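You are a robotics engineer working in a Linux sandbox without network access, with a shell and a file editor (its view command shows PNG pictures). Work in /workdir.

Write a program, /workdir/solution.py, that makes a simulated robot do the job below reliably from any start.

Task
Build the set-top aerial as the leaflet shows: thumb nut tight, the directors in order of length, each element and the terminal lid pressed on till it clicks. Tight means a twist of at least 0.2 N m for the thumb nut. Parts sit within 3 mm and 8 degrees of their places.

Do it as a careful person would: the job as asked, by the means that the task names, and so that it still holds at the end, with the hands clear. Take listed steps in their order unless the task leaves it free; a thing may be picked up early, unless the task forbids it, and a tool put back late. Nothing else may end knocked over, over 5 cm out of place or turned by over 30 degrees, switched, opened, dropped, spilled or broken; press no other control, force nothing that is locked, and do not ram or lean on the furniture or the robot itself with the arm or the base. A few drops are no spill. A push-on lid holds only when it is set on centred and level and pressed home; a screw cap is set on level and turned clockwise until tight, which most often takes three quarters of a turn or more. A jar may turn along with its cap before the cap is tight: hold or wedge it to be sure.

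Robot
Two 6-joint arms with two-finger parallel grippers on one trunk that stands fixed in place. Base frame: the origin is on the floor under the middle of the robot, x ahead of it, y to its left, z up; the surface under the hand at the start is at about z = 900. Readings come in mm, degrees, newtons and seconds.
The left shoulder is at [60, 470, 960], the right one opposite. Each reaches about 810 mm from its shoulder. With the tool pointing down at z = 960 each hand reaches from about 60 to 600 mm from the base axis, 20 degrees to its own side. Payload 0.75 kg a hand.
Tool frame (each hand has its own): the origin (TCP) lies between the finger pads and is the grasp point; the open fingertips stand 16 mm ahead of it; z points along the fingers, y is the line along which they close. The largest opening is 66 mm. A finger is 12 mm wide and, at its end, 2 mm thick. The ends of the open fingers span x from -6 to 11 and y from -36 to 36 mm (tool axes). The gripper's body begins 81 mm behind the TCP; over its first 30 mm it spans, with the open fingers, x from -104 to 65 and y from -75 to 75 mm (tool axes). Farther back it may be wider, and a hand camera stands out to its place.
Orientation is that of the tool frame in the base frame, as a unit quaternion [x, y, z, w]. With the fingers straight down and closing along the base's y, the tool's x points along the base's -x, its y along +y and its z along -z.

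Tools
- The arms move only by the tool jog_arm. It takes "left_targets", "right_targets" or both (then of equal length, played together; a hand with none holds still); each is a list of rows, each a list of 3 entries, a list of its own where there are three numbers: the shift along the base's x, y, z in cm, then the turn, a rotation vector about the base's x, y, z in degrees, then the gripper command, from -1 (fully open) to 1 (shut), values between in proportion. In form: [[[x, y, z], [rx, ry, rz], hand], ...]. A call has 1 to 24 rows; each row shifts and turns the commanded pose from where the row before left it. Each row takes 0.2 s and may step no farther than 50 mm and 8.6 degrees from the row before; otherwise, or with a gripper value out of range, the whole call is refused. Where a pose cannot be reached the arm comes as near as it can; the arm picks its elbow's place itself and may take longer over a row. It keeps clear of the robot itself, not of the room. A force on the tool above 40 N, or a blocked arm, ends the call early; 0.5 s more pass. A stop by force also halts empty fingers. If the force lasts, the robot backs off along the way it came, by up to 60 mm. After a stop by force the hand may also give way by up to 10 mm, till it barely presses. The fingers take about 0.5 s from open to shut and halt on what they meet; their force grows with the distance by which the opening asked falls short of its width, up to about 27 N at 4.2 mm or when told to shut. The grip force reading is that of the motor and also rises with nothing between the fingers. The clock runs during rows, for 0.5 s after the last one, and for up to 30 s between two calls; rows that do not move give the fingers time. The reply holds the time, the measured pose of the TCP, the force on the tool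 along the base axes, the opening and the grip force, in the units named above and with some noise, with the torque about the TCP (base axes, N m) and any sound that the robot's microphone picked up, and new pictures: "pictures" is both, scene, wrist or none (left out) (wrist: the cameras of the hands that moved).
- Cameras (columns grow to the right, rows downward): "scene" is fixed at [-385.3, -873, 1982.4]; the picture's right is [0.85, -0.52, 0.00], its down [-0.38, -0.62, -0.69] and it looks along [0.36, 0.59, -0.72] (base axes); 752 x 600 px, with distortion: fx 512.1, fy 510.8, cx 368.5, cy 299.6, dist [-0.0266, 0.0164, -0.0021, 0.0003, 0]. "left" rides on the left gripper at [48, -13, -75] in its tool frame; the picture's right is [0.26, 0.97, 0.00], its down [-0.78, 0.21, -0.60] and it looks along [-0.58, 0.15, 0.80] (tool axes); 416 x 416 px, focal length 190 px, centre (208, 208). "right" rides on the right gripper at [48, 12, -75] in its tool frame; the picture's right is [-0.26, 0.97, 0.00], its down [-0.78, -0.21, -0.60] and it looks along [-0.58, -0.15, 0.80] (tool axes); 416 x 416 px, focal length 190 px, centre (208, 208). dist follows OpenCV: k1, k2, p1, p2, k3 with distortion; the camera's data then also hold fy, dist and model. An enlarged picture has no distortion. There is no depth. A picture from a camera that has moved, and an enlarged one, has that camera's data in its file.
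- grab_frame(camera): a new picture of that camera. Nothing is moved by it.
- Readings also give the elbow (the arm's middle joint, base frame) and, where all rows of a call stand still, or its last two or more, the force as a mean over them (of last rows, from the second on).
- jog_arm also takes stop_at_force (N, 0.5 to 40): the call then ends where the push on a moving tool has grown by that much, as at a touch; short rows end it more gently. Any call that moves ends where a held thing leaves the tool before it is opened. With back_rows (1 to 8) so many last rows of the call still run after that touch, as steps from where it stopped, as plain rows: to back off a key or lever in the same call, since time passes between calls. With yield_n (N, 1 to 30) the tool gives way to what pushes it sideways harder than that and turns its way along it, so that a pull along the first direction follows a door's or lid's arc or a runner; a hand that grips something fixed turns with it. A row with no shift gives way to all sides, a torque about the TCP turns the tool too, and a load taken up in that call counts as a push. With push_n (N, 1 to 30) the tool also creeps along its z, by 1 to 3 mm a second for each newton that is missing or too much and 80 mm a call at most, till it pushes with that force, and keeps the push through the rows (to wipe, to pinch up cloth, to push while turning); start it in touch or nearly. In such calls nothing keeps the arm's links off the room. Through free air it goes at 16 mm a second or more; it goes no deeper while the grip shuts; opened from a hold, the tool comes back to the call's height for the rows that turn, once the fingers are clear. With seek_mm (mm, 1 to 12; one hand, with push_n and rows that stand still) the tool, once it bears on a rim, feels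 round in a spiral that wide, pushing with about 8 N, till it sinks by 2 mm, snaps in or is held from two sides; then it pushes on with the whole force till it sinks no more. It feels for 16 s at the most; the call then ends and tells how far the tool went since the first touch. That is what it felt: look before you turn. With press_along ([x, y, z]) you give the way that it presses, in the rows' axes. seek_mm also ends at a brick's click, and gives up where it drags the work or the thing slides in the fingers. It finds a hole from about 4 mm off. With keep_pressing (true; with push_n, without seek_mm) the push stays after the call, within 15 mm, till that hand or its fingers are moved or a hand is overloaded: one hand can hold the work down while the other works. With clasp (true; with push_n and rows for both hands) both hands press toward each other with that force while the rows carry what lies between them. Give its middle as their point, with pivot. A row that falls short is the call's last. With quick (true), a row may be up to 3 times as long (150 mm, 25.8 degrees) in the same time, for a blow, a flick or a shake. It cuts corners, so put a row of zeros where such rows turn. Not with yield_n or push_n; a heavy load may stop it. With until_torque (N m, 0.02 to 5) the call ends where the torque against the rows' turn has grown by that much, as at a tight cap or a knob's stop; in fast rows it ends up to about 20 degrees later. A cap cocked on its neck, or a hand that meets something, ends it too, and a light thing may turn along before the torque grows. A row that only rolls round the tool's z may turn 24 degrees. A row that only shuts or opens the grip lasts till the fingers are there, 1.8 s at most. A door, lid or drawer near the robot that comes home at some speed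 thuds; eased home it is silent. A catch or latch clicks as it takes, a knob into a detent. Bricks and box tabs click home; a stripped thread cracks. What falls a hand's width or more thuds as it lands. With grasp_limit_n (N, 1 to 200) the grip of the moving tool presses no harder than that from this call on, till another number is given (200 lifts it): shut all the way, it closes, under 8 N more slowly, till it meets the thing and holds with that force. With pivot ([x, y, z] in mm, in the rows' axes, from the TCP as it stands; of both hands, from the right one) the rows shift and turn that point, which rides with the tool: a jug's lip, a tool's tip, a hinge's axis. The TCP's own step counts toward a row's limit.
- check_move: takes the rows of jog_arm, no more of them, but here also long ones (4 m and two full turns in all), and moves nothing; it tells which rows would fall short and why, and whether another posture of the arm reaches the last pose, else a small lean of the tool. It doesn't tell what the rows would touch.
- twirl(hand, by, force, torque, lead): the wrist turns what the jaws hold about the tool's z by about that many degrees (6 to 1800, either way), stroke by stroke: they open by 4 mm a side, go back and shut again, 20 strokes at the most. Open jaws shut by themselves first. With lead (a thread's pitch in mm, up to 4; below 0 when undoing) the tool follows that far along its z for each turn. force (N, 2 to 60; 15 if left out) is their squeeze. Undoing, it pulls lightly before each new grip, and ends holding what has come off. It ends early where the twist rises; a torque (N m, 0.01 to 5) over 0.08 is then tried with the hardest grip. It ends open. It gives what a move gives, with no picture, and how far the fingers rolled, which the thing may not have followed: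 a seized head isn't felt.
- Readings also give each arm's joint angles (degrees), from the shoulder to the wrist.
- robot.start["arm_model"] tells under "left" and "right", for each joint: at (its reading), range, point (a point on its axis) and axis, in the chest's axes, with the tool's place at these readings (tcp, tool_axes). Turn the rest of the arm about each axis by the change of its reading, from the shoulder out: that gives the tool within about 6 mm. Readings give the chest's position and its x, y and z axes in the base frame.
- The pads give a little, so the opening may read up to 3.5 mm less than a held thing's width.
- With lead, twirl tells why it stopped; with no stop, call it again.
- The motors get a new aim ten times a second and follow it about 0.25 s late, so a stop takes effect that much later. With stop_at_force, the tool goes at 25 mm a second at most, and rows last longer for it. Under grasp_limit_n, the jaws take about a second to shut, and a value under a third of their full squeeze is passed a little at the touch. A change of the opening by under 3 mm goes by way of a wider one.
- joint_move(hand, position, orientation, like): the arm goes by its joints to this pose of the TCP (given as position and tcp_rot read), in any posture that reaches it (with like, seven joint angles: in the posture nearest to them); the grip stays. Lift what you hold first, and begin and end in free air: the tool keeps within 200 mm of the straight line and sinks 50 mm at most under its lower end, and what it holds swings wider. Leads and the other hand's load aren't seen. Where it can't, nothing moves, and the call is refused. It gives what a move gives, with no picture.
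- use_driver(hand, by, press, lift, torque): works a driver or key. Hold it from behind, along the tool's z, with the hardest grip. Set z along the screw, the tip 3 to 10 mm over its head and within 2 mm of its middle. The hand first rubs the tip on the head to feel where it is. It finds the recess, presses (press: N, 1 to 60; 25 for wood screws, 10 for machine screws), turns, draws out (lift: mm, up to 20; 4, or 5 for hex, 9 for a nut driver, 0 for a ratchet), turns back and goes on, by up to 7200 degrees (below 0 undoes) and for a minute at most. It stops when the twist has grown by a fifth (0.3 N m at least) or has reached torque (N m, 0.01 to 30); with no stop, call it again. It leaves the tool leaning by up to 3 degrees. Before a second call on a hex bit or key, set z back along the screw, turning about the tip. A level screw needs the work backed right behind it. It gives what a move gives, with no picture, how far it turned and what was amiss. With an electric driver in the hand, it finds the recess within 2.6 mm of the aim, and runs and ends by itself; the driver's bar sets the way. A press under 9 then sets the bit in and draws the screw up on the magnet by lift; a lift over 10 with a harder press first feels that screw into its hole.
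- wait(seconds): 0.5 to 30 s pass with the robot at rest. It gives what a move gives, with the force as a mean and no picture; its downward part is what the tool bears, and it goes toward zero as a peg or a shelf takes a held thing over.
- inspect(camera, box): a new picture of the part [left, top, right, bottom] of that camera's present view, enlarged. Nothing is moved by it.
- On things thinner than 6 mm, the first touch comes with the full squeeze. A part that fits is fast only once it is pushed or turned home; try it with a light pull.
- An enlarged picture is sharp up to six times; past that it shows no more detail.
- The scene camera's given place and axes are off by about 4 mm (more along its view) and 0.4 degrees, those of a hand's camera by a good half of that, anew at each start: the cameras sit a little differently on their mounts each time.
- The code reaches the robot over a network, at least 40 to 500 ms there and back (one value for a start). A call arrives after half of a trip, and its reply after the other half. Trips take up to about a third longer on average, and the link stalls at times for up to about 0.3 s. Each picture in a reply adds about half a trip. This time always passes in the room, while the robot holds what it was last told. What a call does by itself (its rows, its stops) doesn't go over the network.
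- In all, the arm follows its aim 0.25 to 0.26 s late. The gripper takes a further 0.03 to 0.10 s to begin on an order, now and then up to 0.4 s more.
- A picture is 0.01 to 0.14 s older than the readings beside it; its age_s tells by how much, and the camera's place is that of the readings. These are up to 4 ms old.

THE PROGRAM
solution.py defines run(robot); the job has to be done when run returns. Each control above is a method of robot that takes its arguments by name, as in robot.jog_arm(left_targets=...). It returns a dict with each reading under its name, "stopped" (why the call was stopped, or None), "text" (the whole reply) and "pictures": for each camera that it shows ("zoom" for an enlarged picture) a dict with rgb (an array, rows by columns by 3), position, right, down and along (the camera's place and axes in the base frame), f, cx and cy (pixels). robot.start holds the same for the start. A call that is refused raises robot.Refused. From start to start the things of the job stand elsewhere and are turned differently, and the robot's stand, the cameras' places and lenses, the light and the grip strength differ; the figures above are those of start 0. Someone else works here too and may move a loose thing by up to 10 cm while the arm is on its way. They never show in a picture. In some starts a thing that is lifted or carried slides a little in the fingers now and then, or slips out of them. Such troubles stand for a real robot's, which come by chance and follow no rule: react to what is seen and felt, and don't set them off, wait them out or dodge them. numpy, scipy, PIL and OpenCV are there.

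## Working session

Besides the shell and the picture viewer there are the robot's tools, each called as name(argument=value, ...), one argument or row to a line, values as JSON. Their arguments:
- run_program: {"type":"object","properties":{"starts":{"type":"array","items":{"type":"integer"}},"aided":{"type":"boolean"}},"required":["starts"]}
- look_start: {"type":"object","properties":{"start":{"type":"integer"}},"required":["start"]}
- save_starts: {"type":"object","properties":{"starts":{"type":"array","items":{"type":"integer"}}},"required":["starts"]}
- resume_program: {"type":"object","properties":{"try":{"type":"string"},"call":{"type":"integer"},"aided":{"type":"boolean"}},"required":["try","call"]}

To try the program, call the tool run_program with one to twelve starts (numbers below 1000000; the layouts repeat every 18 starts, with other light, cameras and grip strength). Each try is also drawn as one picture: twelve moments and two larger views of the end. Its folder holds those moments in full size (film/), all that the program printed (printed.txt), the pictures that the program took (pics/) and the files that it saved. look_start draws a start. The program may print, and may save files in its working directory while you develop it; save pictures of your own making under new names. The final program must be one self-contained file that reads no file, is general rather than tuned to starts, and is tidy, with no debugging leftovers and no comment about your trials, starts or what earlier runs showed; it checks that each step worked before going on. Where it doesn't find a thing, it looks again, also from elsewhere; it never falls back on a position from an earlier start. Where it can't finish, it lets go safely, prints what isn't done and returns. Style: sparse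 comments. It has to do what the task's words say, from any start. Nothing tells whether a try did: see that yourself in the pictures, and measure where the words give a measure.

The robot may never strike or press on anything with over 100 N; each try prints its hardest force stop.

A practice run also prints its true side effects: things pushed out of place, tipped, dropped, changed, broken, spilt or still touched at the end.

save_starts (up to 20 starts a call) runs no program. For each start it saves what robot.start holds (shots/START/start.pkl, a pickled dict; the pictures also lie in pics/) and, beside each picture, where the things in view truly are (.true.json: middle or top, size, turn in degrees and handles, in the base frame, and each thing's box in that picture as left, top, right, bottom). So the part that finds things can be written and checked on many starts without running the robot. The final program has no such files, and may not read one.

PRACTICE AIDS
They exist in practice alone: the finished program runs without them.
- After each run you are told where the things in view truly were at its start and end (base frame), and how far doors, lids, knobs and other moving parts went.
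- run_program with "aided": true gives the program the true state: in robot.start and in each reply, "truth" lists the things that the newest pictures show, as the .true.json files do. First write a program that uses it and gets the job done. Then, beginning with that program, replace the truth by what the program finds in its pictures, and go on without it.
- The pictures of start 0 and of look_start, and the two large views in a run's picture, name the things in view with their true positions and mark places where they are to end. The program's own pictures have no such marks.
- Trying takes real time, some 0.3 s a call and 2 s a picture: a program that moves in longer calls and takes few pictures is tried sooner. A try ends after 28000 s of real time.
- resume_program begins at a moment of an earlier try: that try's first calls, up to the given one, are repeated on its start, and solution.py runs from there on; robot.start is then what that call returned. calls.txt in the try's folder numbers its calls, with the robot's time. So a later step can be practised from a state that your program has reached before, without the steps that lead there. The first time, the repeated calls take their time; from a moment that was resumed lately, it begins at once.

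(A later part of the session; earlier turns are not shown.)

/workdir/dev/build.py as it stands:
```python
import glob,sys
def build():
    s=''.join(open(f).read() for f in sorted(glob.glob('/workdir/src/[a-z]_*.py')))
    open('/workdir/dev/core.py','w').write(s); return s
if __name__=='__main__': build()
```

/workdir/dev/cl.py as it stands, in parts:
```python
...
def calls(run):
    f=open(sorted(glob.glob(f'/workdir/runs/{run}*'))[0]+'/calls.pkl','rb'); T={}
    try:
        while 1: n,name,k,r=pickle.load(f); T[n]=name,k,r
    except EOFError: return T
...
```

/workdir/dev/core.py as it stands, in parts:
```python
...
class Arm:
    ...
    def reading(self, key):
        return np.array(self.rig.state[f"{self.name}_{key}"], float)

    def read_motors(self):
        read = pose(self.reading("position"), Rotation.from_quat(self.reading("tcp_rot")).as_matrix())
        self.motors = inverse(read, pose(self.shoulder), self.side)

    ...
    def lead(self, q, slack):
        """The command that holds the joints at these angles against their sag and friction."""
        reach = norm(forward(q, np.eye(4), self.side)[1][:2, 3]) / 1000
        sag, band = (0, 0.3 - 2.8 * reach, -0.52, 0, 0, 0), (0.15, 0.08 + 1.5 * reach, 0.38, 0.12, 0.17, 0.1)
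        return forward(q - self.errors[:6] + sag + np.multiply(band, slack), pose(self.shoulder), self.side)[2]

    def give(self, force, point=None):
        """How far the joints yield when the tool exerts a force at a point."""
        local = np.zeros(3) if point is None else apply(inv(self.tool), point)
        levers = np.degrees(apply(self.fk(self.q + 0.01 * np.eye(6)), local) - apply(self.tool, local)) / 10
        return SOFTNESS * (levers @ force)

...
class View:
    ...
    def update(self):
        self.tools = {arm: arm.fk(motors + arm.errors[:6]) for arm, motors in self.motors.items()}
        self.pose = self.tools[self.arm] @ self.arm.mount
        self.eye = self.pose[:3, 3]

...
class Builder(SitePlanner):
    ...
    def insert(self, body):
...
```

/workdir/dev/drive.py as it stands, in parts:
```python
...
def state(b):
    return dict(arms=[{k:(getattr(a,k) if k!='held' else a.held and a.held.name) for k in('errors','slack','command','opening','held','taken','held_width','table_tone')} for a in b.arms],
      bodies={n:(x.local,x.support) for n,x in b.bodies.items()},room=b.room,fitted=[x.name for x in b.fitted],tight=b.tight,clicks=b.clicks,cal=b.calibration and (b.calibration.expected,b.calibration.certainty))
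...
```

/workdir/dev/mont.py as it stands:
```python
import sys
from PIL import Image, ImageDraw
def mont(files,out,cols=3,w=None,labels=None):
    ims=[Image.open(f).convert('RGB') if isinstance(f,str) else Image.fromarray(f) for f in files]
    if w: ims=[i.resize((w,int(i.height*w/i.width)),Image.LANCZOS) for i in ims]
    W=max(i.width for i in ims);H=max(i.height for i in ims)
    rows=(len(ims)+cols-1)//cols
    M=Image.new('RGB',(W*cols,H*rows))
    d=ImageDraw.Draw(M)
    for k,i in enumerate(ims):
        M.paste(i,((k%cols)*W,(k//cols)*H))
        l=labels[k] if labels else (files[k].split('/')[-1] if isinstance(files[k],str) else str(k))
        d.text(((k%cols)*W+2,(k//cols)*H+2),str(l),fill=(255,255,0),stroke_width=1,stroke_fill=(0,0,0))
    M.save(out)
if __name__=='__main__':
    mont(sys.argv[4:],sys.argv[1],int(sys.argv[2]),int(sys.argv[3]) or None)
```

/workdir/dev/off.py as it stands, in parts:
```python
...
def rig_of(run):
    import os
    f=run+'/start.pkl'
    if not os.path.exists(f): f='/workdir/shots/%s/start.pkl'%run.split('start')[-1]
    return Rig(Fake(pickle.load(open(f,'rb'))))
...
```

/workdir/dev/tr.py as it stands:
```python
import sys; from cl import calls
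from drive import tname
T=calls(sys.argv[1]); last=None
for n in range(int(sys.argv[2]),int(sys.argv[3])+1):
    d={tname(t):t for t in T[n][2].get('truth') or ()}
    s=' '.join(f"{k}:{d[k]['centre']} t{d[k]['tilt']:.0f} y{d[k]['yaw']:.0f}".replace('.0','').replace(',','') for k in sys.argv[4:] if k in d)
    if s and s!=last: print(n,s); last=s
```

```bash
cd /workdir; dev/lg 030_start131 290 314 1 | cut -c1-170 | head -30; dev/lg 030_start4 296 308 1 | cut -c1-170 | head -30
```

```text
#291 L [364.6 253.9 1128.3] F[0.3 -0.5 3.4] w30.4/0.0 
#292 L [267.0 39.4 1072.3] F[-0.4 1.8 0.2] w30.4/0.0 
293 < track nut [v290 v293] -> True (380.4 -79.0 1028.8 y85 t0.9) s0.58 [d[-5.6 5.1 -0.2] y74 t1.0] 
#294 R [383.6 -74.8 1050.8] F[8.8 11.4 5.3] w40.6/0.2 
#295 R [383.5 -75.8 1051.1] F[8.6 11.9 4.0] w24.8/21.2 
#296 R [384.6 -76.8 1051.3] F[0.2 -1.4 0.4] w24.4/21.9 {'until_torque': 0.11} 
#297 R [384.9 -77.9 1053.7] F[7.3 9.2 4.2] w24.4/21.8 {'until_torque': 0.11} 
#298 R [384.9 -77.2 1052.1] F[8.1 9.9 5.4] w40.5/0.1 
#299 R [385.5 -77.9 1051.2] F[-6.6 -8.3 -5.2] w40.5/0.1 
#300 R [385.7 -77.6 1048.4] F[0.0 -0.6 0.7] w40.5/0.0 
#301 R [385.5 -78.2 1050.2] F[-2.1 -2.0 -0.8] w40.5/0.0 
#302 R [384.0 -75.3 1053.2] F[9.9 12.1 4.2] w40.5/0.0 
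#303 R [383.8 -75.4 1050.3] F[1.4 1.2 2.7] w40.5/0.2 
#304 R [383.3 -76.2 1048.0] F[1.8 2.2 5.0] w25.3/21.6 
#305 R [384.5 -77.0 1047.4] F[5.1 6.1 8.5] w24.9/22.5 {'until_torque': 0.11} 
#306 R [384.8 -77.7 1046.9] F[-0.7 -2.4 2.6] w24.9/21.8 {'until_torque': 0.11} 
#307 R [384.1 -77.7 1045.2] F[-5.1 -6.0 -2.7] w41.2/0.2 
#308 R [379.0 -76.9 1045.3] F[-11.1 -12.6 -7.0] w41.2/0.8 
#309 R [383.0 -74.1 1047.6] F[-0.1 0.0 -0.2] w41.1/0.1 
#310 R [383.1 -74.1 1047.8] F[-7.3 -8.0 -5.4] w41.1/0.0 
#311 R [383.4 -77.0 1051.0] F[7.9 10.5 4.9] w41.1/0.0 
#312 R [383.6 -77.9 1050.8] F[5.3 7.7 3.0] w0.0/12.0 
312 ! tighten :: the fingers have no hold on the nut
312 PRINT Trying again: the fingers have no hold on the nut.
312 > withdraw 
#313 R [383.6 -78.0 1051.0] F[6.0 7.7 3.2] w16.2/0.1 
#314 R [383.9 -78.8 1086.4] F[-7.7 -8.4 -6.6] w16.2/0.1 
314 > tighten 
314 > find_aerial 
#296 R [391.7 -118.9 1054.1] F[8.0 9.3 4.7] w40.8/0.1 
#297 R [392.1 -117.5 1046.8] F[0.7 1.7 1.5] w40.8/0.1 
#298 R [392.6 -118.0 1046.3] F[0.8 0.9 6.3] w24.2/33.1 
#299 R [394.0 -118.0 1045.6] F[3.9 3.9 11.7] w23.0/33.1 {'until_torque': 0.11} 
#300 R [394.0 -119.6 1045.0] F[-3.8 -5.4 -0.2] w22.9/33.1 {'until_torque': 0.11} 
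#301 R [393.7 -118.8 1043.6] F[-3.5 -3.4 -1.3] w41.3/0.1 
#302 R [383.6 -112.5 1043.0] F[-8.3 -5.0 -2.4] w40.7/0.1 
#303 R [402.8 -124.9 1050.4] F[4.6 0.3 1.0] w41.5/0.5 
#304 R [402.9 -124.6 1050.7] F[8.1 5.2 5.0] w41.2/0.1 
#305 R [389.2 -115.6 1049.0] F[8.1 6.0 1.4] w41.2/0.1 
#306 R [383.9 -112.7 1043.0] F[-6.5 -8.1 -3.2] w41.2/0.0 
306 ! tighten :: the right hand is held up
306 PRINT Trying again: the right hand is held up.
306 > withdraw 
#307 R [384.0 -112.4 1043.2] F[-3.9 -3.8 -1.8] w57.3/0.1 
#308 R [385.5 -110.9 1077.1] F[-8.4 -7.5 -6.7] w57.3/0.1 
308 > tighten 
308 > find_aerial 
```

```bash
cd /workdir; cat dev/cl.py; python dev/cl.py 030_start4 283 308 | cut -c1-200; python dev/cl.py 030_start147 456 504 | cut -c1-170; cd dev; python tr.py 030_start131 304 313 foot nut boom;  python tr.py 030_start4 299 308 foot nut boom
```

```text
import pickle,sys,glob,numpy as np
np.set_printoptions(precision=1,suppress=True,linewidth=200)
def calls(run):
    f=open(sorted(glob.glob(f'/workdir/runs/{run}*'))[0]+'/calls.pkl','rb'); T={}
    try:
        while 1: n,name,k,r=pickle.load(f); T[n]=name,k,r
    except EOFError: return T
if __name__=='__main__':
  T=calls(sys.argv[1])
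  for n in range(int(sys.argv[2]),int(sys.argv[3])+1):
    name,k,r=T[n]
    for h in('left','right'):
        if h+'_targets' in k:
            R=k[h+'_targets']; print(n,h[0],len(R),10*np.sum([x[0] for x in R],0),np.sum([x[1] for x in R],0),np.array(r[h+'_position']),np.delete(r[h+'_joint angles'],2),np.array(r[h+'_contact_force']),r[h+'_width'],r.get('heard') or '',(r['stopped'] or '')[:70],[l[:80] for l in r['text'].split('\n') if 'short' in l or 'reach' in l] or '')
283 r 24 [ 2.5  2.3 -9.4] [ -2.1  -0.8 123.8] [ 391.4 -118.4 1051. ] [46.6 26.5 54.1  0.1 99.4  2.2] [-5.3 -5.6 -3.2] 41.2   
284 r 24 [-0.2  1.2 -0.2] [ -1.   -0.9 151.1] [ 392.4 -117.4 1050.6] [  46.7   27.7   52.2    0.1  101.  -148.6] [-6.7 -6.8 -3.9] 41.2   
285 r 4 [-0.  0. -0.] [-0.  -0.   4.7] [ 392.5 -117.4 1050.7] [  46.7   27.7   52.1    0.1  101.  -153.4] [-4.4 -4.2 -2.1] 41.2   
288 r 1 [-2.3 -2.8  7.8] [ 1.  -1.1  0.2] [ 392.3 -117.7 1048.4] [  46.7   27.2   53.5    0.1   99.8 -153.7] [9.2 8.4 3.9] 41.2   
289 r 2 [0. 0. 0.] [0. 0. 0.] [ 392.5 -118.1 1048.5] [  46.7   27.1   53.6    0.    99.8 -153.6] [5.4 6.1 0.5] 22.9   
290 r 17 [0. 0. 0.] [   2.9    2.9 -139.9] [ 391.6 -119.1 1050.6] [ 46.7  26.7  53.9  -0.3  99.8 -14.2] [-2.1 -1.9 -5.7] 22.8   
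291 r 17 [0. 0. 0.] [   2.9    2.9 -139.9] [ 391.7 -119.6 1050.8] [ 46.7  26.6  53.9  -0.3  99.7 125.7] [ 3.8  4.8 -0.1] 22.8   
292 r 2 [0. 0. 0.] [0. 0. 0.] [ 391.2 -119.2 1050.9] [ 46.7  26.6  54.   -0.1  99.7 126.2] [5.5 6.2 1.5] 40.8   
293 r 24 [ 1.3  2.3 -7.7] [ -2.   -0.2 123.9] [ 392.3 -117.7 1050.2] [ 46.7  27.4  52.7  -0.1 100.5   2.5] [-1.2 -0.5 -0.1] 40.8   
294 r 24 [ 0.7  0.9 -0.5] [ -0.5  -0.9 151.3] [ 391.4 -116.8 1047. ] [  46.7   27.4   53.3    0.2  100.1 -149. ] [-1.  -0.5 -0.9] 40.8   
295 r 4 [ 0.  0. -0.] [-0.  -0.   4.7] [ 391.4 -116.8 1047.1] [  46.7   27.4   53.3    0.2  100.1 -153.7] [-0.1 -0.1 -1.3] 40.8   
296 r 1 [ 0.3 -4.5 11.3] [ 0.9 -1.3 -0.5] [ 391.7 -118.9 1054.1] [  46.7   26.5   53.5   -0.1  100.  -153.6] [8.  9.3 4.7] 40.8   
297 r 2 [  1.1   4.6 -20.4] [-1.4  1.9  0.4] [ 392.1 -117.5 1046.8] [  46.6   27.1   53.9    0.2   99.5 -153.6] [0.7 1.7 1.5] 40.8   
298 r 2 [0. 0. 0.] [0. 0. 0.] [ 392.6 -118.  1046.3] [  46.6   27.1   54.     0.1   99.5 -153.6] [0.8 0.9 6.3] 24.2   
299 r 17 [0. 0. 0.] [  -0.5    0.4 -140. ] [ 394.  -118.  1045.6] [ 46.5  27.1  54.1   0.1  99.1 -14.1] [ 3.9  3.9 11.7] 23.0   
300 r 17 [0. 0. 0.] [  -0.5    0.4 -140. ] [ 394.  -119.6 1045. ] [ 46.4  27.1  54.2   0.   99.3 126. ] [-3.8 -5.4 -0.2] 22.9   
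301 r 2 [0. 0. 0.] [0. 0. 0.] [ 393.7 -118.8 1043.6] [ 46.5  27.3  54.2   0.   99.3 126.1] [-3.5 -3.4 -1.3] 41.3   
302 r 24 [-0.2  0.9  5.7] [  0.1  -1.  124.2] [ 383.6 -112.5 1043. ] [ 47.7  27.6  53.9   0.5 100.3   3.7] [-8.3 -5.  -2.4] 40.7   
303 r 24 [-1.3  0.3  6.1] [ -0.6  -2.1 151.4] [ 402.8 -124.9 1050.4] [  45.3   27.4   52.7   -0.3  100.  -148.1] [4.6 0.3 1. ] 41.5   
304 r 4 [-0.   0.   0.2] [-0.  -0.1  4.7] [ 402.9 -124.6 1050.7] [  45.3   27.4   52.7   -0.2   99.9 -152.5] [8.1 5.2 5. ] 41.2   
305 r 3 [-12.4   5.7   0.6] [0.2 0.2 2.6] [ 389.2 -115.6 1049. ] [  47.1   26.8   54.1    0.    99.3 -153.9] [8.1 6.  1.4] 41.2   
306 r 1 [  7.2  -0.7 -11.5] [-1.1  1.1 -1.2] [ 383.9 -112.7 1043. ] [  47.5   27.5   54.1    0.6  100.1 -154.6] [-6.5 -8.1 -3.2] 41.2   
307 r 2 [0. 0. 0.] [0. 0. 0.] [ 384.  -112.4 1043.2] [  47.5   27.6   53.9    0.7  100.1 -154.2] [-3.9 -3.8 -1.8] 57.3   
308 r 4 [ 0.3 -0.2 35. ] [-0.  -0.  -0.4] [ 385.5 -110.9 1077.1] [  47.5   30.5   42.3    0.7  108.8 -153.8] [-8.4 -7.5 -6.7] 57.3   
456 r 2 [0. 0. 0.] [0. 0. 0.] [ 428.4 -140.1 1048.5] [  41.3   29.5   49.6    1.4  100.8 -151.8] [7.6 5.4 0.7] 24.7   
457 r 17 [0. 0. 0.] [   1.4    6.1 -139.9] [ 428.  -140.6 1048.8] [ 41.3  29.3  49.9   1.3 100.7 -12.4] [3.1 2.1 0. ] 24.7   
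458 r 17 [0. 0. 0.] [   1.4    6.1 -139.9] [ 426.9 -140.2 1052.4] [ 41.3  29.   49.8   1.6 100.8 102.9] [-1.3 -0.4 -1.5] 23.1  stopped in row 15 (right hand): the torque 
459 r 3 [  1.9   1.2 -21.8] [-1.8  2.3 -0.2] [ 427.6 -139.5 1047.3] [ 41.3  29.6  49.8   1.6 100.8 102.9] [-0.2  0.8 14.6] 23.1   
463 r 1 [0. 0. 0.] [-0.2  0.1 -8. ] [ 427.6 -139.  1046.5] [ 41.3  30.   49.2   1.8 101.2 109.2] [ 2.8  2.2 16.8] 23.1   
467 r 1 [0. 0. 0.] [-0.2  0.1 -8. ] [ 427.9 -138.8 1046.1] [ 41.3  29.9  49.4   1.8 100.9 116.8] [ 1.7  1.9 15. ] 23.2   
471 r 1 [0. 0. 0.] [-0.2  0.1 -8. ] [ 427.8 -138.3 1045.8] [ 41.2  29.9  49.6   2.1 100.7 124.9] [ 3.8  2.6 16.8] 24.1   
475 r 1 [0. 0. 0.] [-0.2  0.1 -8. ] [ 427.8 -137.9 1045.5] [ 41.3  29.9  49.6   2.1 100.7 133.2] [-2.  -1.2  8.9] 23.5   
479 r 1 [0. 0. 0.] [-0.2  0.1 -8. ] [ 428.4 -137.3 1045.7] [ 41.2  29.9  49.5   2.2 100.5 139.7] [-3.  -2.1  8.5] 23.5   
483 r 1 [0. 0. 0.] [-0.1  0.1 -4. ] [ 429.2 -136.7 1045.4] [ 41.2  29.7  49.9   2.3  99.8 145.5] [ 1.4  1.2 10.5] 22.3   
487 r 1 [0. 0. 0.] [-0.2  0.1 -8. ] [ 429.5 -136.5 1045.4] [ 41.1  29.8  49.8   2.4  99.8 152.8] [ 4.5  3.9 14.2] 21.2   
491 r 1 [0. 0. 0.] [-0.2  0.1 -8. ] [ 429.9 -135.7 1045.6] [ 41.1  29.6  50.2   2.5  99.3 160.4] [10.1  8.  16.8] 20.3   
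495 r 1 [0. 0. 0.] [-0.1  0.1 -4. ] [ 429.8 -136.  1045.6] [ 41.1  29.5  50.3   2.5  99.2 163. ] [ 6.5  5.  14.1] 20.0   
499 r 2 [0. 0. 0.] [0. 0. 0.] [ 429.4 -135.9 1046. ] [ 41.1  29.5  50.3   2.5  99.3 163.8] [-4.7 -4.  -3.4] 40.4   ['right hand out of reach, approached as far as the arm
500 r 24 [4.8 2.8 6.1] [  2.2  -6.7 117. ] [ 434.6 -140.7 1037.6] [ 39.7  31.8  48.1   4.3 101.7  51.1] [-9.8 -6.7 -5.1] 44.7   
501 r 24 [ 0.4 -2.4  1.2] [  0.3  -7.  172.1] [ 440.1 -146.4 1039. ] [ 40.4  32.8  45.9   0.1 103.4 -26.5] [-8.3 -6.8 -4.2] 40.5  stopped in row 13 (right hand): the arm 
502 r 22 [-14.9   7.7  21.4] [  2.3  -4.8 126.4] [ 427.8 -138.5 1045.8] [  41.4   29.7   49.9    1.7  100.4 -150.6] [ 2.2  1.2 -2.3] 40.6   
503 r 1 [  5.6  -0.9 -13.9] [-0.8  1.4  0.4] [ 429.8 -139.2 1047.8] [  41.1   29.9   49.2    1.9  100.8 -152. ] [-8.3 -6.2 -4.4] 40.5   
504 r 2 [0. 0. 0.] [0. 0. 0.] [ 435.3 -146.7 1047.3] [  40.1   30.    49.1    1.7  101.2 -151.9] [-8.3 -9.6  0.1] 19.5   
304 foot:[386 -87 923] t0 y-97 nut:[386 -85 1036] t1 y159 boom:[393 -36 1012] t6 y82
305 foot:[386 -87 923] t0 y-97 nut:[385 -87 1035] t0 y20 boom:[394 -38 1013] t5 y81
306 foot:[386 -87 923] t0 y-97 nut:[386 -85 1035] t1 y-119 boom:[394 -36 1012] t6 y81
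308 foot:[389 -90 928] t6 y-84 nut:[405 -85 1039] t8 y-105 boom:[396 -36 1016] t13 y98
309 foot:[409 -83 923] t0 y-74 nut:[409 -81 1035] t1 y57 boom:[396 -33 1012] t7 y106
299 foot:[391 -118 923] t0 y-107 nut:[393 -116 1033] t1 y124 boom:[408 -69 1012] t6 y72
300 foot:[391 -118 923] t0 y-107 nut:[393 -117 1033] t1 y-16 boom:[408 -70 1013] t5 y72
301 foot:[391 -118 923] t0 y-107 nut:[392 -116 1033] t1 y-15 boom:[406 -68 1012] t5 y73
302 foot:[405 -116 923] t0 y-104 nut:[409 -113 1033] t3 y-15 boom:[420 -65 1013] t7 y77
303 foot:[398 -106 929] t7 y-96 nut:[381 -106 1038] t9 y110 boom:[388 -57 1019] t10 y85
304 foot:[398 -106 929] t8 y-96 nut:[379 -107 1038] t10 y110 boom:[387 -57 1019] t10 y85
305 foot:[395 -107 926] t4 y-96 nut:[386 -108 1036] t5 y153 boom:[392 -59 1017] t6 y85
306 foot:[397 -107 923] t0 y-95 nut:[399 -105 1033] t2 y154 boom:[403 -56 1013] t4 y86
307 foot:[397 -107 923] t0 y-95 nut:[397 -107 1033] t0 y154 boom:[401 -58 1014] t3 y86
308 foot:[397 -107 923] t0 y-95 nut:[397 -105 1033] t1 y154 boom:[401 -56 1012] t6 y85
```

```bash
cd /workdir/dev; cat > t_lim.py <<'E'
from cl import *
import os
Q=[]
for R in sorted(glob.glob('/workdir/runs/02[89]*')+glob.glob('/workdir/runs/03*')):
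    T=calls(os.path.basename(R))
    for n,(name,k,r) in T.items():
        for h in('left','right'):
            if h+'_targets' in k:
                q=np.delete(r[h+'_joint angles'],2); Q.append(q)
                m=[l for l in r['text'].split('\n') if 'out of reach' in l and l.startswith(h)]
                if m: print(os.path.basename(R),n,len(k[h+'_targets']),q,m[0][58:200])
Q=np.array(Q); print(Q.min(0),Q.max(0)); print(np.sort(np.abs(Q[:,5]))[-40:])
E
python t_lim.py | tail -40
```

```text
028_start109 365 2 [ 45.3  29.8  50.   -0.7  99.7 114.7]  row 1 (row 1: the arm can't take that pose from this posture; short by 0.0 mm and 3.0 degrees)
028_start111 372 2 [  42.5   28.5   52.8    2.4   99.5 -103.3]  row 1 (row 1: the arm can't take that pose from this posture; short by 0.0 mm and 3.0 degrees)
028_start113 454 2 [  35.4   27.2   54.3   -2.    96.1 -131.5]  row 1 (row 1: the arm can't take that pose from this posture; short by 0.0 mm and 3.0 degrees)
030_start0 377 2 [ 48.8  28.4  52.8   0.7  98.6 113.6]  row 1 (row 1: the arm can't take that pose from this posture; short by 0.0 mm and 3.0 degrees)
030_start145 362 2 [ 34.1  17.2  70.4  -1.1  91.8 161.4]  row 1 (row 1: the arm can't take that pose from this posture; short by 0.0 mm and 4.0 degrees)
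030_start147 499 2 [ 41.1  29.5  50.3   2.5  99.3 163.8]  row 1 (row 1: the arm can't take that pose from this posture; short by 0.0 mm and 4.0 degrees)
030_start147 685 2 [ 38.6  31.6  47.7   2.4 100.3 -29. ]  row 1 (row 1: the arm can't take that pose from this posture; short by 0.0 mm and 4.0 degrees)
030_start153 388 2 [ 44.   28.   52.7  -0.1  99.4 132.6]  row 1 (row 1: the arm can't take that pose from this posture; short by 0.0 mm and 4.0 degrees)
030_start4 400 2 [ 46.7  31.   47.7   0.6 102.3 -18.9]  row 1 (row 1: the arm can't take that pose from this posture; short by 0.0 mm and 3.0 degrees)
[ -93.4  -56.    15.3 -115.    14.8 -165.4] [ 95.5  56.6 154.1 109.3 120.3 175.2]
[160.4 160.4 160.4 160.6 160.6 160.6 160.7 160.8 160.8 160.9 161.2 161.2 161.3 161.3 161.4 161.4 161.4 161.6 161.7 161.8 161.9 162.  162.1 162.5 162.6 162.8 162.9 163.  163.6 163.8 164.1 164.3 165.4
 165.4 167.6 167.7 169.6 174.  175.1 175.2]
```

```bash
cd /workdir; for a in "030_start0 373 379" "030_start145 358 364" "030_start153 384 390" "030_start4 396 402" "030_start155 0 0"; do python dev/cl.py $a 2>/dev/null| cut -c1-150; echo; done; grep -h -A4 "heard: snap" runs/030_start155/log.txt | grep "^#" | cut -c1-100 | head -24; python - <<'E'
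import sys; sys.path.insert(0,'/workdir/dev')
from cl import *
T=calls('030_start147'); print(T[458][2]['stopped']); print([l for l in T[499][2]['text'].split('\n') if 'reach' in l or 'command' in l])
E
```

```text
373 r 1 [0. 0. 0.] [ 0.  0. -4.] [ 382.6  -98.3 1041.3] [ 48.8  28.4  52.9   0.6  98.5 112.9] [-2.7 -5.9 11.4] 24.2   
377 r 2 [0. 0. 0.] [0. 0. 0.] [ 382.5  -98.3 1042.2] [ 48.8  28.4  52.8   0.7  98.6 113.6] [3.6 3.9 4.1] 40.7   ['right hand out of reach, approached 
378 r 3 [ 1.2  3.6 29.4] [ 1.3 -0.3  2.6] [ 383.   -95.8 1055.5] [ 48.8  28.3  50.3   1.1  99.7 111.2] [-6.5 -7.4 -4.4] 40.7   
379 l 23 [  5.3 141.8 122.4] [-62.1  81.9  48.4] [ 299.6  104.8 1160. ] [ 48.8 -10.9  94.9  21.9  54.  -80.6] [ 2.5 -3.3 -1.6] 33.1   

358 r 1 [0. 0. 0.] [ 0.  -0.  -4.5] [ 432.4 -222.1 1041.9] [ 34.   17.2  70.4  -0.9  91.8 160.6] [3.4 2.2 8.5] 24.0   
362 r 2 [0. 0. 0.] [0. 0. 0.] [ 432.5 -221.9 1042. ] [ 34.1  17.2  70.4  -1.1  91.8 161.4] [1.7 0.8 1.3] 41.1   ['right hand out of reach, approached 
363 r 3 [ 0.2  2.8 31.5] [ 0.2 -1.5  3.9] [ 433.4 -223.1 1057.6] [ 34.1  17.1  67.5  -1.4  94.4 157.8] [-1.7 -1.2 -3.1] 41.1   
364 l 6 [-13.8  81.2   6.3] [ 1.  14.7 -7. ] [ 311.8   -3.9 1139.1] [ 65.8   6.   80.2 -14.1  46.9 102.1] [ 2.4 -6.2  0.9] 65.9   

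384 r 1 [0. 0. 0.] [ 0.  -0.  -4.4] [ 412.6 -130.2 1045.7] [ 44.   28.   52.7  -0.1  99.3 131.9] [-2.8 -3.3 16.9] 23.3   
388 r 2 [0. 0. 0.] [0. 0. 0.] [ 412.1 -130.3 1045.9] [ 44.   28.   52.7  -0.1  99.4 132.6] [-5.4 -4.5 -3.1] 41.2   ['right hand out of reach, approach
389 r 3 [ 1.7 -0.1 29.8] [ 0.9 -0.8  2.9] [ 413.9 -129.  1051.4] [ 43.9  27.9  51.7   0.1  99.5 129.4] [-5.  -5.2 -4.4] 41.2   
390 l 24 [ 45.3 124.2  57.3] [-76.5  91.2  74.8] [ 329.    43.6 1118.4] [ 62.1  -0.8  93.4 -17.4  39.9   9.9] [ 3.7 -5.3  0.6] 30.3   

396 r 1 [0. 0. 0.] [-0.  -0.1 -4. ] [ 399.1 -107.4 1045.2] [ 46.7  30.9  47.9   0.5 102.1 -19.3] [ 4.3  2.2 19.7] 23.4   
400 r 2 [0. 0. 0.] [0. 0. 0.] [ 399.  -107.4 1045.2] [ 46.7  31.   47.7   0.6 102.3 -18.9] [3.6 3.5 2.2] 40.1   ['right hand out of reach, approached 
401 r 3 [ 2.1 -0.1 27.3] [ 1.3 -0.3  2.7] [ 400.1 -105.4 1048.7] [ 46.6  31.   47.    1.  102.2 -21.4] [-4.4 -5.  -4.8] 40.1   
402 l 24 [66.8 68.8 67.8] [-74.1  94.7  75.1] [ 311.9   86.6 1128.3] [  54.5   -6.3   94.     6.5   50.7 -101.1] [ 1.  -1.  -2.6] 32.9   


#442 jog_  R [326.3 -275.6 1065.4] F[3.1 0.3 6.4] w10.8/27.2   ['heard: snap']
#443 jog_  R [325.2 -272.6 1064.1] F[1.8 1.5 1.2] w27.0/0.0   
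#444 jog_  R [325.1 -273.4 1096.5] F[-4.1 -2.7 -4.2] w27.0/0.1   
#474 jog_  R [334.3 -217.9 1042.9] F[3.0 1.7 11.1] w31.4/27.3   ['heard: snap']
#475 jog_  R [331.8 -217.2 1039.8] F[1.7 -0.1 2.8] w47.3/0.1   
#476 jog_  R [325.2 -217.1 1074.8] F[0.9 -0.3 -3.8] w47.3/0.0   
#511 jog_  R [332.7 -217.1 1058.7] F[1.5 -0.1 12.1] w32.9/27.2   ['heard: snap']
#512 jog_  R [329.0 -214.7 1054.8] F[-0.3 0.9 2.8] w48.8/0.0   
#513 jog_  R [321.5 -211.5 1088.0] F[1.4 0.6 -3.4] w48.8/0.0   
#541 jog_  R [351.1 -164.3 1041.7] F[1.4 2.5 2.5] w16.8/27.0   ['heard: snap']
#542 jog_  R [350.6 -164.9 1040.1] F[1.3 1.4 3.9] w33.3/0.6   
#590 jog_  R [362.9 -78.7 1041.0] F[-4.2 -4.4 3.3] w16.7/26.8   ['heard: snap']
#591 jog_  R [360.9 -77.3 1040.2] F[-4.1 -5.4 2.5] w32.9/0.1   
#592 jog_  R [356.6 -77.3 1074.9] F[-5.1 -8.9 -5.0] w32.9/0.1   
#633 jog_  L [373.7 -31.8 1039.8] F[3.2 -5.9 7.8] w17.0/26.8   ['heard: snap']
#634 jog_  L [371.9 -32.6 1039.1] F[-1.7 5.7 -1.0] w32.7/0.1   
#664 jog_  L [389.0 12.8 1038.6] F[0.4 1.7 4.0] w17.1/26.9   ['heard: snap']
#665 jog_  L [390.2 13.8 1038.2] F[0.1 0.7 5.2] w32.6/0.1   
#666 jog_  L [372.4 17.4 1069.0] F[0.4 -0.7 -3.9] w32.9/0.0   
#697 jog_  L [402.1 56.7 1037.4] F[4.8 -6.2 9.8] w17.0/27.3   ['heard: snap']
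#698 jog_  L [404.0 58.7 1035.2] F[6.4 -5.6 7.6] w32.4/0.1   
#699 jog_  L [393.2 60.7 1069.6] F[-0.1 -0.6 -3.8] w33.0/0.0   
#728 jog_  L [406.6 101.1 1032.9] F[4.9 -3.0 9.7] w17.1/26.8   ['heard: snap']
#729 jog_  L [405.1 99.9 1032.8] F[-0.4 2.0 2.4] w32.8/0.1   
stopped in row 15 (right hand): the torque grew by the amount asked; the commanded pose is now the measured one
["right hand out of reach, approached as far as the arm can: row 1 (row 1: the arm can't take that pose from this posture; short by 0.0 mm and 4.0 degrees)"]
```

```bash
cd /workdir/dev; cat > t_base.py <<'E'
from off import *
from cl import calls
import os
np.set_printoptions(precision=0)
for R in sorted(glob.glob('/workdir/runs/03*')):
    run=os.path.basename(R); T=calls(run+'/'); rig=rig_of(R); prev={}; 
    for n,(name,k,r) in T.items():
        for a in rig.arms:
            if a.name+'_targets' not in k: continue
            rig.state.update(r); a.read_motors()
            imp=a.lead(a.q+a.give(-a.reading('contact_force')),np.zeros(6))[:3,3]; rows=10*np.sum([x[0] for x in k[a.name+'_targets']],0)
            ev='stop:'+r['stopped'].split('): ')[1][:16] if r['stopped'] else 'reach' if 'out of reach' in r['text'] else ''
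            p=prev.get(a.name)
            if p and p[2] and not ev: print(run[9:],n,p[2],'base-measured',imp-rows-p[1],'old implied-measured',p[0]-p[1],'rows',rows)
            prev[a.name]=imp,a.reading('position'),ev
E
python t_base.py
```

```text
Traceback (most recent call last):
  File "/workdir/dev/t_base.py", line 6, in <module>
    run=os.path.basename(R); T=calls(run+'/'); rig=rig_of(R); prev={};
                               ~~~~~^^^^^^^^^
  File "/workdir/dev/cl.py", line 4, in calls
    f=open(sorted(glob.glob(f'/workdir/runs/{run}*'))[0]+'/calls.pkl','rb'); T={}
NotADirectoryError: [Errno 20] Not a directory: '/workdir/runs/030_start0/calls.pkl/calls.pkl'
```

```bash
cd /workdir/dev; sed -i "s#calls(run+'/')#calls(run)#" t_base.py; python t_base.py
```

```text
0 349 stop:the torque grew  base-measured [-14.   1.   7.] old implied-measured [-7. -2. 10.] rows [ -0.   3. -22.]
0 378 reach base-measured [7. 7. 3.] old implied-measured [-5. -4.  6.] rows [ 1.  4. 29.]
131 412 stop:the torque grew  base-measured [  2. -14.   5.] old implied-measured [ 9. 11. 28.] rows [  0.  -1. -12.]
136 341 stop:the torque grew  base-measured [ 3.  2. 15.] old implied-measured [-5. -5.  4.] rows [-1. -0. -8.]
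136 442 stop:the held thing l base-measured [5. 4. 8.] old implied-measured [-2.  1.  6.] rows [0. 0. 0.]
145 58 stop:the held thing l base-measured [0. 1. 7.] old implied-measured [ 3. -3.  7.] rows [0. 0. 0.]
145 318 stop:the torque grew  base-measured [-2. -5.  7.] old implied-measured [-1.  3. 10.] rows [ -2.  -2. -11.]
145 363 reach base-measured [ 3. -2. -2.] old implied-measured [-3.  1.  8.] rows [ 0.  3. 32.]
146 457 stop:the torque grew  base-measured [ 4.  4. 16.] old implied-measured [-6. -5. 10.] rows [  2.   1. -23.]
147 459 stop:the torque grew  base-measured [ 3. -8. 10.] old implied-measured [ 4. -3. 14.] rows [  2.   1. -22.]
147 500 reach base-measured [19. -8.  5.] old implied-measured [ 6.  4. 17.] rows [5. 3. 6.]
147 502 stop:the arm was bloc base-measured [-4.  2.  0.] old implied-measured [10.  6. 19.] rows [-15.   8.  21.]
147 620 stop:the torque grew  base-measured [10. -2. 16.] old implied-measured [-2.  2. 12.] rows [  3.   0. -23.]
147 686 reach base-measured [ 2. 12.  3.] old implied-measured [-5. -3. 10.] rows [ 3. -2. 28.]
151 461 stop:the torque grew  base-measured [-0. -0. 12.] old implied-measured [-7. -5.  6.] rows [  1.   2. -22.]
153 372 stop:the torque grew  base-measured [-6.  7. 13.] old implied-measured [-10.  -2.   4.] rows [  2.  -0. -25.]
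153 389 reach base-measured [ 4.  9. -6.] old implied-measured [ 9.  2. 17.] rows [ 2. -0. 30.]
155 367 stop:the torque grew  base-measured [-0.  2. 14.] old implied-measured [ 3.  3. 14.] rows [-2.  0. -7.]
161 304 stop:the torque grew  base-measured [ 4.  0. 16.] old implied-measured [-2. -0. 13.] rows [  2.   1. -27.]
4 376 stop:the torque grew  base-measured [-5. -0. 11.] old implied-measured [-2. -4. 10.] rows [  0.   2. -26.]
4 401 reach base-measured [ 2.  9. -5.] old implied-measured [-6. -3.  9.] rows [ 2. -0. 27.]
```

```bash
cd /workdir/dev; cat > t_base2.py <<'E'
from off import *
from cl import calls
import os
np.set_printoptions(precision=0)
for R in sorted(glob.glob('/workdir/runs/03*')):
    run=os.path.basename(R); T=calls(run); rig=rig_of(R); cum={a.name:0 for a in rig.arms}; S={a.name:[] for a in rig.arms}
    for n,(name,k,r) in T.items():
        for a in rig.arms:
            if a.name+'_targets' not in k: continue
            rig.state.update(r); a.read_motors()
            imp=a.lead(a.q+a.give(-a.reading('contact_force')),np.zeros(6))[:3,3]; cum[a.name]+=10*np.sum([x[0] for x in k[a.name+'_targets']],0)
            ev='S' if r['stopped'] else 'R' if 'out of reach' in r['text'] else ''
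            S[a.name].append((n,(imp-cum[a.name])[2],ev,r[a.name+'_width']))
    for h,s in S.items():
        i=[j for j,x in enumerate(s) if x[2]=='S' and 'torque' in T[x[0]][2]['stopped']]
        if i: z0=np.median([x[1] for x in s[i[0]-20:i[0]]]); print(run[9:],' '.join(f'{x[1]-z0:.0f}{x[2]}{"o" if x[3]>30 else ""}' for x in s[i[0]-5:i[0]+20]))
E
python t_base2.py
```

```text
0 18o 13o -7o -1 -1 -1S -4 5 -1 3 4 3 4 13Ro 10o -10o -8o 3o -1o 4o 4 5 1 2 3
131 6o 1o -16o 14o 3 17S -6 5 -9 11 3 -2 4 10 3 -1 2 13 -8 -3o 11o -2o 9o -9o -6o
136 3o 9o 3o 3o 2 0S 11 7 11 15 12 13 1 10 11 15 13o 16o -4o 15o -1o 11o 10o 3 9
145 6o -5o 11o 6 7 4S 1 4 -2 -0 9 1 4 4 7 3 4 12Ro 2o -3o -8o -2o 1o 9o 6o
146 -3o 8o -9o -7 -2 -5S 2 5 3 3 5 2 4 -3o 8o -5o -6o -16o -3o 3o 2o 1o -10 -2 -0
147 14o 15o -6o -1 0 6S 2 -1 0 -2 8 8 5 0 -2 1 25Ro 13o 12So -6o 13o 7 9o 14o -6o
151 14o 11o -4o -0 -0 -6S -1 2 2 -0 0 -3 1 -5 3 5o 8o -13o -8o -9o -1o 3o -3o 4o 0
153 -6o -8o -1o -6 -6 -10S -1 -0 -2 -2 24Ro 1o -14o -18o -19o -1o -3o 1o -3 -2 -2 -2 -9 -13 -9
155 9o -5o 9o 4 5 12S 12 13 11 9 13 11 6 12 13o 17o -3o -3o 0o 13o 7o 16o 14 14 15
161 7o -7o -7o -10 -9 -3S 1 -8 -1 -9 -3 -3 -2 3o 6o -14o -11o -5o -2o -11o 0o -2 -3 -2 -2
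4 -9o 0o 6o -9o -13 -10S -9 -5 -13 -7 -12 -14 9Ro -5o -19o -5o -13o -8o -11o -14o -11 -8 -9 -8 -9
```

```bash
cd /workdir/dev; cat > t_base3.py <<'E'
from cl import *
import os
for R in sorted(glob.glob('/workdir/runs/02[89]*')+glob.glob('/workdir/runs/03*')):
    run=os.path.basename(R); T=calls(run)
    for n,(name,k,r) in T.items():
        if name=='wait' and n+2 in T and T[n+1][0]=='jog_arm':
            h='right' if 'right_targets' in T[n+1][1] else 'left'; a,b=T[n+1][2],T[n+2][2]
            if a[h+'_width']>30 and h+'_targets' in T[n+2][1]: print(run,n,'R' if 'out of reach' in a['text'] else ' ','dz open %.1f'%(a[h+'_position'][2]-r[h+'_position'][2]),'Fz',r[h+'_contact_force'][2],a[h+'_contact_force'][2],'rise %.1f'%(b[h+'_position'][2]-a[h+'_position'][2]),'rows %.0f'%(10*sum(x[0][2] for x in T[n+2][1][h+'_targets'])),'dt %.1f'%(a['time']-r['time']))
E
python t_base3.py
```

```text
028_start108 329   dz open 0.2 Fz 6.7 -0.4 rise 24.3 rows 33 dt 2.5
028_start109 364 R dz open 0.0 Fz 4.5 2.7 rise 22.5 rows 33 dt 1.5
028_start110 461   dz open -2.9 Fz 15.9 16.3 rise 13.5 rows 26 dt 1.3
028_start111 371 R dz open 0.3 Fz 11.6 -2.9 rise 11.1 rows 29 dt 2.2
028_start112 403   dz open 0.1 Fz 13.5 -1.4 rise 23.9 rows 32 dt 1.6
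028_start113 434   dz open -2.5 Fz 0.2 -2.4 rise 13.7 rows 16 dt 1.3
028_start113 453 R dz open 0.4 Fz 19.9 -2.9 rise 9.2 rows 33 dt 2.0
028_start114 418   dz open -3.7 Fz 15.7 13.0 rise 14.4 rows 28 dt 1.2
028_start116 351   dz open -4.6 Fz 8.4 1.5 rise 23.8 rows 27 dt 1.3
028_start117 462   dz open 0.1 Fz 12.2 -2.2 rise 23.0 rows 33 dt 2.0
028_start125 301   dz open -2.4 Fz 9.1 6.2 rise 24.0 rows 30 dt 1.4
029_start132 488   dz open -1.6 Fz 12.5 9.8 rise 14.5 rows 26 dt 1.4
029_start133 413   dz open -4.9 Fz 10.1 1.8 rise 23.4 rows 28 dt 1.3
029_start136 398   dz open 1.0 Fz 4.6 -4.6 rise 27.4 rows 34 dt 1.6
029_start137 408   dz open -1.7 Fz 8.0 1.9 rise 21.5 rows 27 dt 1.2
029_start138 338   dz open -5.9 Fz 11.8 2.4 rise 22.0 rows 26 dt 1.2
029_start139 391   dz open -4.9 Fz 3.1 -0.5 rise 23.4 rows 27 dt 1.5
029_start140 388   dz open -0.5 Fz 1.8 1.9 rise 28.2 rows 33 dt 1.2
029_start141 400   dz open -1.6 Fz 4.2 1.6 rise 4.5 rows 18 dt 1.4
029_start141 445   dz open -4.8 Fz 9.6 4.1 rise 11.5 rows 25 dt 1.3
029_start141 462   dz open -0.9 Fz 2.1 7.5 rise 28.3 rows 32 dt 1.2
029_start142 373   dz open -2.4 Fz 5.2 0.1 rise 27.6 rows 30 dt 1.2
029_start143 275   dz open -5.3 Fz 12.5 0.4 rise 26.1 rows 28 dt 1.2
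030_start0 376 R dz open 0.9 Fz 13.9 4.1 rise 13.3 rows 29 dt 1.9
030_start131 463   dz open -3.3 Fz 13.7 8.6 rise 23.9 rows 29 dt 1.2
030_start136 380   dz open -0.1 Fz 2.1 1.2 rise 27.4 rows 33 dt 1.5
030_start145 361 R dz open 0.1 Fz 8.9 1.3 rise 15.6 rows 32 dt 2.5
030_start146 484   dz open -7.5 Fz 6.9 3.4 rise 13.0 rows 15 dt 1.2
030_start147 498 R dz open 0.4 Fz 13.8 -3.4 rise -8.4 rows 6 dt 2.1
030_start151 496   dz open -13.3 Fz 13.4 1.5 rise 14.2 rows 18 dt 1.3
030_start153 387 R dz open 0.2 Fz 17.7 -3.1 rise 5.5 rows 30 dt 1.8
030_start155 398   dz open -2.1 Fz 5.4 1.3 rise 27.5 rows 31 dt 1.2
030_start161 331   dz open -15.4 Fz 13.6 -1.1 rise 9.3 rows 11 dt 1.4
030_start4 399 R dz open 0.0 Fz 13.6 2.2 rise 3.5 rows 27 dt 1.8
```

```bash
cd /workdir/dev; for r in ../runs/02[89]* ../runs/030*; do echo -n "$(basename $r | cut -c10-) "; awk '/^> *twist_home/{printf "[%s] ",$NF} /^#.*jog_/{match($0,/w[0-9.]+/); w=substr($0,RSTART+1,RLENGTH-3)} /^< *twist (left|right)/{printf "%s/%s ",substr($NF,2),w} /^< *twist_home/{printf "%s ",$NF} END{print ""}' $r/log.txt; done
```

```text
108 [0.04] 0.01/23 .14/22 .21/22 .28/23 .28/23 .30/23 True 
109 [0.04] .02/23 .24/23 .28/23 .28/23 .28/23 .28/23 .26/23 .18/23 .41/23 True 
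110 [0.06] 0.09/23 .09/23 .15/23 .25/23 .30/23 .29/23 .30/23 .30/24 .27/24 .28/24 .28/24 .18/24 .44/24 True 
111 [0.03] 0.14/24 .04/24 0.08/23 .10/23 .20/23 .27/23 .27/23 .30/23 True 
112 [0.04] 0.10/23 .13/23 .19/23 .22/23 .27/23 .25/23 .21/23 .24/24 .18/24 .37/24 True 
113 [0.03] .00/24 .20/24 .25/24 .22/24 .20/24 0.02/24 False [0.03] 0.02/23 .25/23 .29/23 True 
114 [0.04] 0.01/22 .18/23 .26/23 .29/23 .30/23 True 
116 [0.03] .00/22 .19/23 .26/23 .24/23 .30/23 True 
117 [0.03] 0.01/23 .14/23 .23/23 .25/23 .30/23 True 
125 [0.04] 0.02/23 .09/23 .17/23 .20/23 .26/23 .27/23 .19/23 .38/23 True 
131 
132 [0.03] 0.02/23 .16/23 .20/23 .22/23 .10/23 .30/23 .36/23 True 
133 [0.03] .00/22 .20/22 .27/23 .33/23 .37/23 True 
136 [0.04] 0.07/23 .14/23 .20/23 .25/23 .24/23 .28/23 .35/23 True 
137 [0.04] .01/22 .19/23 .26/23 .31/23 .32/23 .37/23 True 
138 [0.05] .03/23 .14/23 .18/23 .19/24 .13/24 .30/24 .34/24 .06/23 True 
139 [0.04] 0.02/23 .19/23 .25/23 .32/23 .24/23 .26/24 .06/23 .36/23 True 
140 [0.04] .02/23 .20/23 .22/23 .20/23 .28/23 .35/23 True 
141 [0.04] 0.09/23 .14/23 .24/23 .29/23 .33/23 .34/23 .30/23 .31/24 .25/24 .11/23 .14/23 .23/22 .25/21 .54/21 True [0.04] 0.01/23 .30/23 .33/23 .28/23 .14/23 .18/22 .21/21 .30/20 .46/20 True [0.04] 0.01/23 .33/23 .37/23 True 
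142 [0.02] 0.01/24 .13/24 0.01/23 .17/22 .25/22 .31/22 .34/22 True 
143 [0.04] 0.06/23 .21/23 .32/23 .33/23 .37/23 True 
0 [0.04] .03/23 .22/23 .26/23 .27/24 .23/24 .31/24 .37/24 True 
131 [0.04] 0.08/23 .18/23 .21/23 .26/23 .34/23 .26/23 .28/24 .25/24 .08/24 .13/23 .19/23 .22/22 .37/22 True 
136 [0.03] 0.09/23 .15/23 .20/23 .28/23 .33/23 .28/23 .26/23 .24/23 .28/23 .37/23 True 
145 [0.03] 0.01/23 .16/23 .21/23 .27/23 .31/23 .26/23 .28/24 .28/24 .26/24 .26/24 .40/24 True 
146 [0.04] .03/23 .13/23 .13/23 .24/23 .30/23 .25/23 .48/24 True 
147 [0.04] 0.01/23 .14/23 .19/23 .17/24 .15/23 .29/23 .16/22 .21/21 .28/20 .41/20 True [0.05] 0.19/23 0.03/23 .08/23 .07/23 .08/23 .12/23 .12/23 .16/23 .21/23 .21/23 .18/23 .20/23 .23/23 .23/23 .24/23 .34/23 True 
151 [0.03] .02/23 .18/23 .22/23 .32/23 .30/23 .27/23 .27/24 .22/23 .43/23 True 
153 [0.03] 0.04/23 .23/23 .27/23 .37/23 True 
155 [0.04] 0.02/23 .19/23 .25/23 .30/23 .27/23 .24/23 .11/23 .40/23 True 
161 [0.03] 0.03/23 .14/23 .22/23 .22/23 .11/23 .32/23 .35/23 True 
4 [0.04] 0.01/23 .11/23 .18/23 .25/23 .33/23 .39/23 True 
```

```bash
cd /workdir/dev; dev=1; ../dev/lg 030_start147 608 690 1 | grep -v "L \[" | cut -c1-120 | head -24; python tr.py 030_start147 612 690 nut foot | awk 'NR%2' | head -24
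```

```text
610 < track boom [v608 v610] -> True (498.2 -136.1 1009.6 y15 t1.3) s0.38 [d[99. 21.9 2.6] y-165 t2.0] 
610 < review boom -> True 
610 < find_aerial -> 28s
#611 R [457.5 -260.5 1125.7] F[-8.8 -2.3 -5.4] w40.9/0.0 
#612 R [447.3 -147.7 1066.2] F[-4.8 -3.9 -2.3] w40.9/0.1 
616 < track nut [v613 v616] -> True (448.8 -148.0 1023.8 y15 t1.4) s0.71 [d[ 1.6 -2.9 0.3] y-76 t2.0] 
#617 R [446.3 -145.6 1045.8] F[11.4 9.4 4.4] w40.9/0.0 
#618 R [445.8 -145.8 1046.1] F[1.6 0.1 -0.2] w24.9/25.0 
#619 R [447.1 -148.1 1046.3] F[-0.1 -0.4 0.2] w24.0/25.4 {'until_torque': 0.11} stopped in row 3 (right hand): the torqu
619 > twist_home right 0.05
#620 R [448.6 -147.5 1045.8] F[-5.6 -3.6 14.2] w23.9/25.5 
#621 wait {'seconds': 0.5} 
#622 wait {'seconds': 0.5} 
#623 wait {'seconds': 0.5} 
623 < twist right -> -0.19 
#624 R [450.1 -147.4 1042.2] F[-4.7 -4.6 10.9] w23.4/25.3 
#625 wait {'seconds': 0.5} 
#626 wait {'seconds': 0.5} 
#627 wait {'seconds': 0.5} 
627 < twist right -> -0.03 
#628 R [450.1 -147.2 1041.2] F[1.9 0.3 15.1] w23.3/24.8 
#629 wait {'seconds': 0.5} 
#630 wait {'seconds': 0.5} 
#631 wait {'seconds': 0.5} 
612 nut:[447 -145 1031] t2 y-76 foot:[449 -147 923] t0 y14
619 nut:[447 -147 1031] t1 y-74 foot:[449 -147 923] t0 y14
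621 nut:[449 -147 1030] t0 y-73 foot:[449 -147 923] t0 y14
628 nut:[449 -146 1030] t0 y-76 foot:[449 -147 923] t0 y14
632 nut:[449 -146 1030] t0 y-80 foot:[449 -147 923] t0 y14
636 nut:[449 -146 1030] t0 y-88 foot:[449 -147 923] t0 y14
643 nut:[449 -146 1030] t0 y-97 foot:[449 -147 923] t0 y14
648 nut:[450 -146 1030] t0 y-112 foot:[449 -147 923] t0 y14
652 nut:[450 -146 1030] t0 y-119 foot:[449 -147 923] t0 y14
656 nut:[450 -146 1030] t0 y-127 foot:[449 -147 923] t0 y14
662 nut:[450 -146 1030] t0 y-136 foot:[449 -147 923] t0 y14
665 nut:[450 -146 1030] t0 y-143 foot:[449 -147 923] t0 y14
668 nut:[450 -146 1030] t1 y-150 foot:[449 -147 923] t0 y14
672 nut:[450 -146 1030] t1 y-157 foot:[449 -147 923] t0 y14
674 nut:[450 -146 1030] t1 y-159 foot:[449 -146 923] t0 y14
677 nut:[450 -146 1030] t0 y-167 foot:[449 -146 923] t0 y14
684 nut:[450 -146 1030] t1 y-174 foot:[449 -146 923] t0 y14
686 nut:[447 -147 1031] t1 y-171 foot:[449 -146 923] t0 y14
```

```bash
cd /workdir/dev; cat tr.py; cat > t_nut.py <<'E'
from cl import *
import os
for R in sorted(sum((glob.glob(f'/workdir/runs/{a}') for a in sys.argv[1:]),[])):
    run=os.path.basename(R); T=calls(run); out=[]; last=None; q0=None; tot=0; Y={}
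    for n,(name,k,r) in T.items():
        for t in r.get('truth') or (): Y[t['name']]=t['yaw'],n
        if 'until_torque' in k: h='right' if 'right_targets' in k else 'left'
        nxt=T.get(n+1,('',{},{}))
        if 'until_torque' in k or 'until_torque' in nxt[1] or name=='wait' and nxt[0]!='wait':
            h='right' if 'right_targets' in nxt[1] else 'left' if 'left_targets' in nxt[1] else h
            y=Y['thumb nut'][0]-Y['aerial foot'][0]; q=r[h+'_joint angles'][6]
            if last is not None and ('until_torque' in k or name=='wait'):
                d=(last-y+60)%360-60; tot+=d
                if name=='wait' or r['stopped']: out.append(f"{'|T%d '%tot if r.get('stopped') else ''}{q-q0:.0f}>{d:.0f}:{r[h+'_moment'][2]*100:.0f}")
            last,q0=y,q
    print(run[9:],' '.join(out),'T%d'%tot)
E
python t_nut.py '030*' '029*'
```

```text
import sys; from cl import calls
from drive import tname
T=calls(sys.argv[1]); last=None
for n in range(int(sys.argv[2]),int(sys.argv[3])+1):
    d={tname(t):t for t in T[n][2].get('truth') or ()}
    s=' '.join(f"{k}:{d[k]['centre']} t{d[k]['tilt']:.0f} y{d[k]['yaw']:.0f}".replace('.0','').replace(',','') for k in sys.argv[4:] if k in d)
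    if s and s!=last: print(n,s); last=sTraceback (most recent call last):
  File "/workdir/dev/t_nut.py", line 6, in <module>
    for t in r.get('truth') or (): Y[t['name']]=t['yaw'],n
                                                ~^^^^^^^
KeyError: 'yaw'
```

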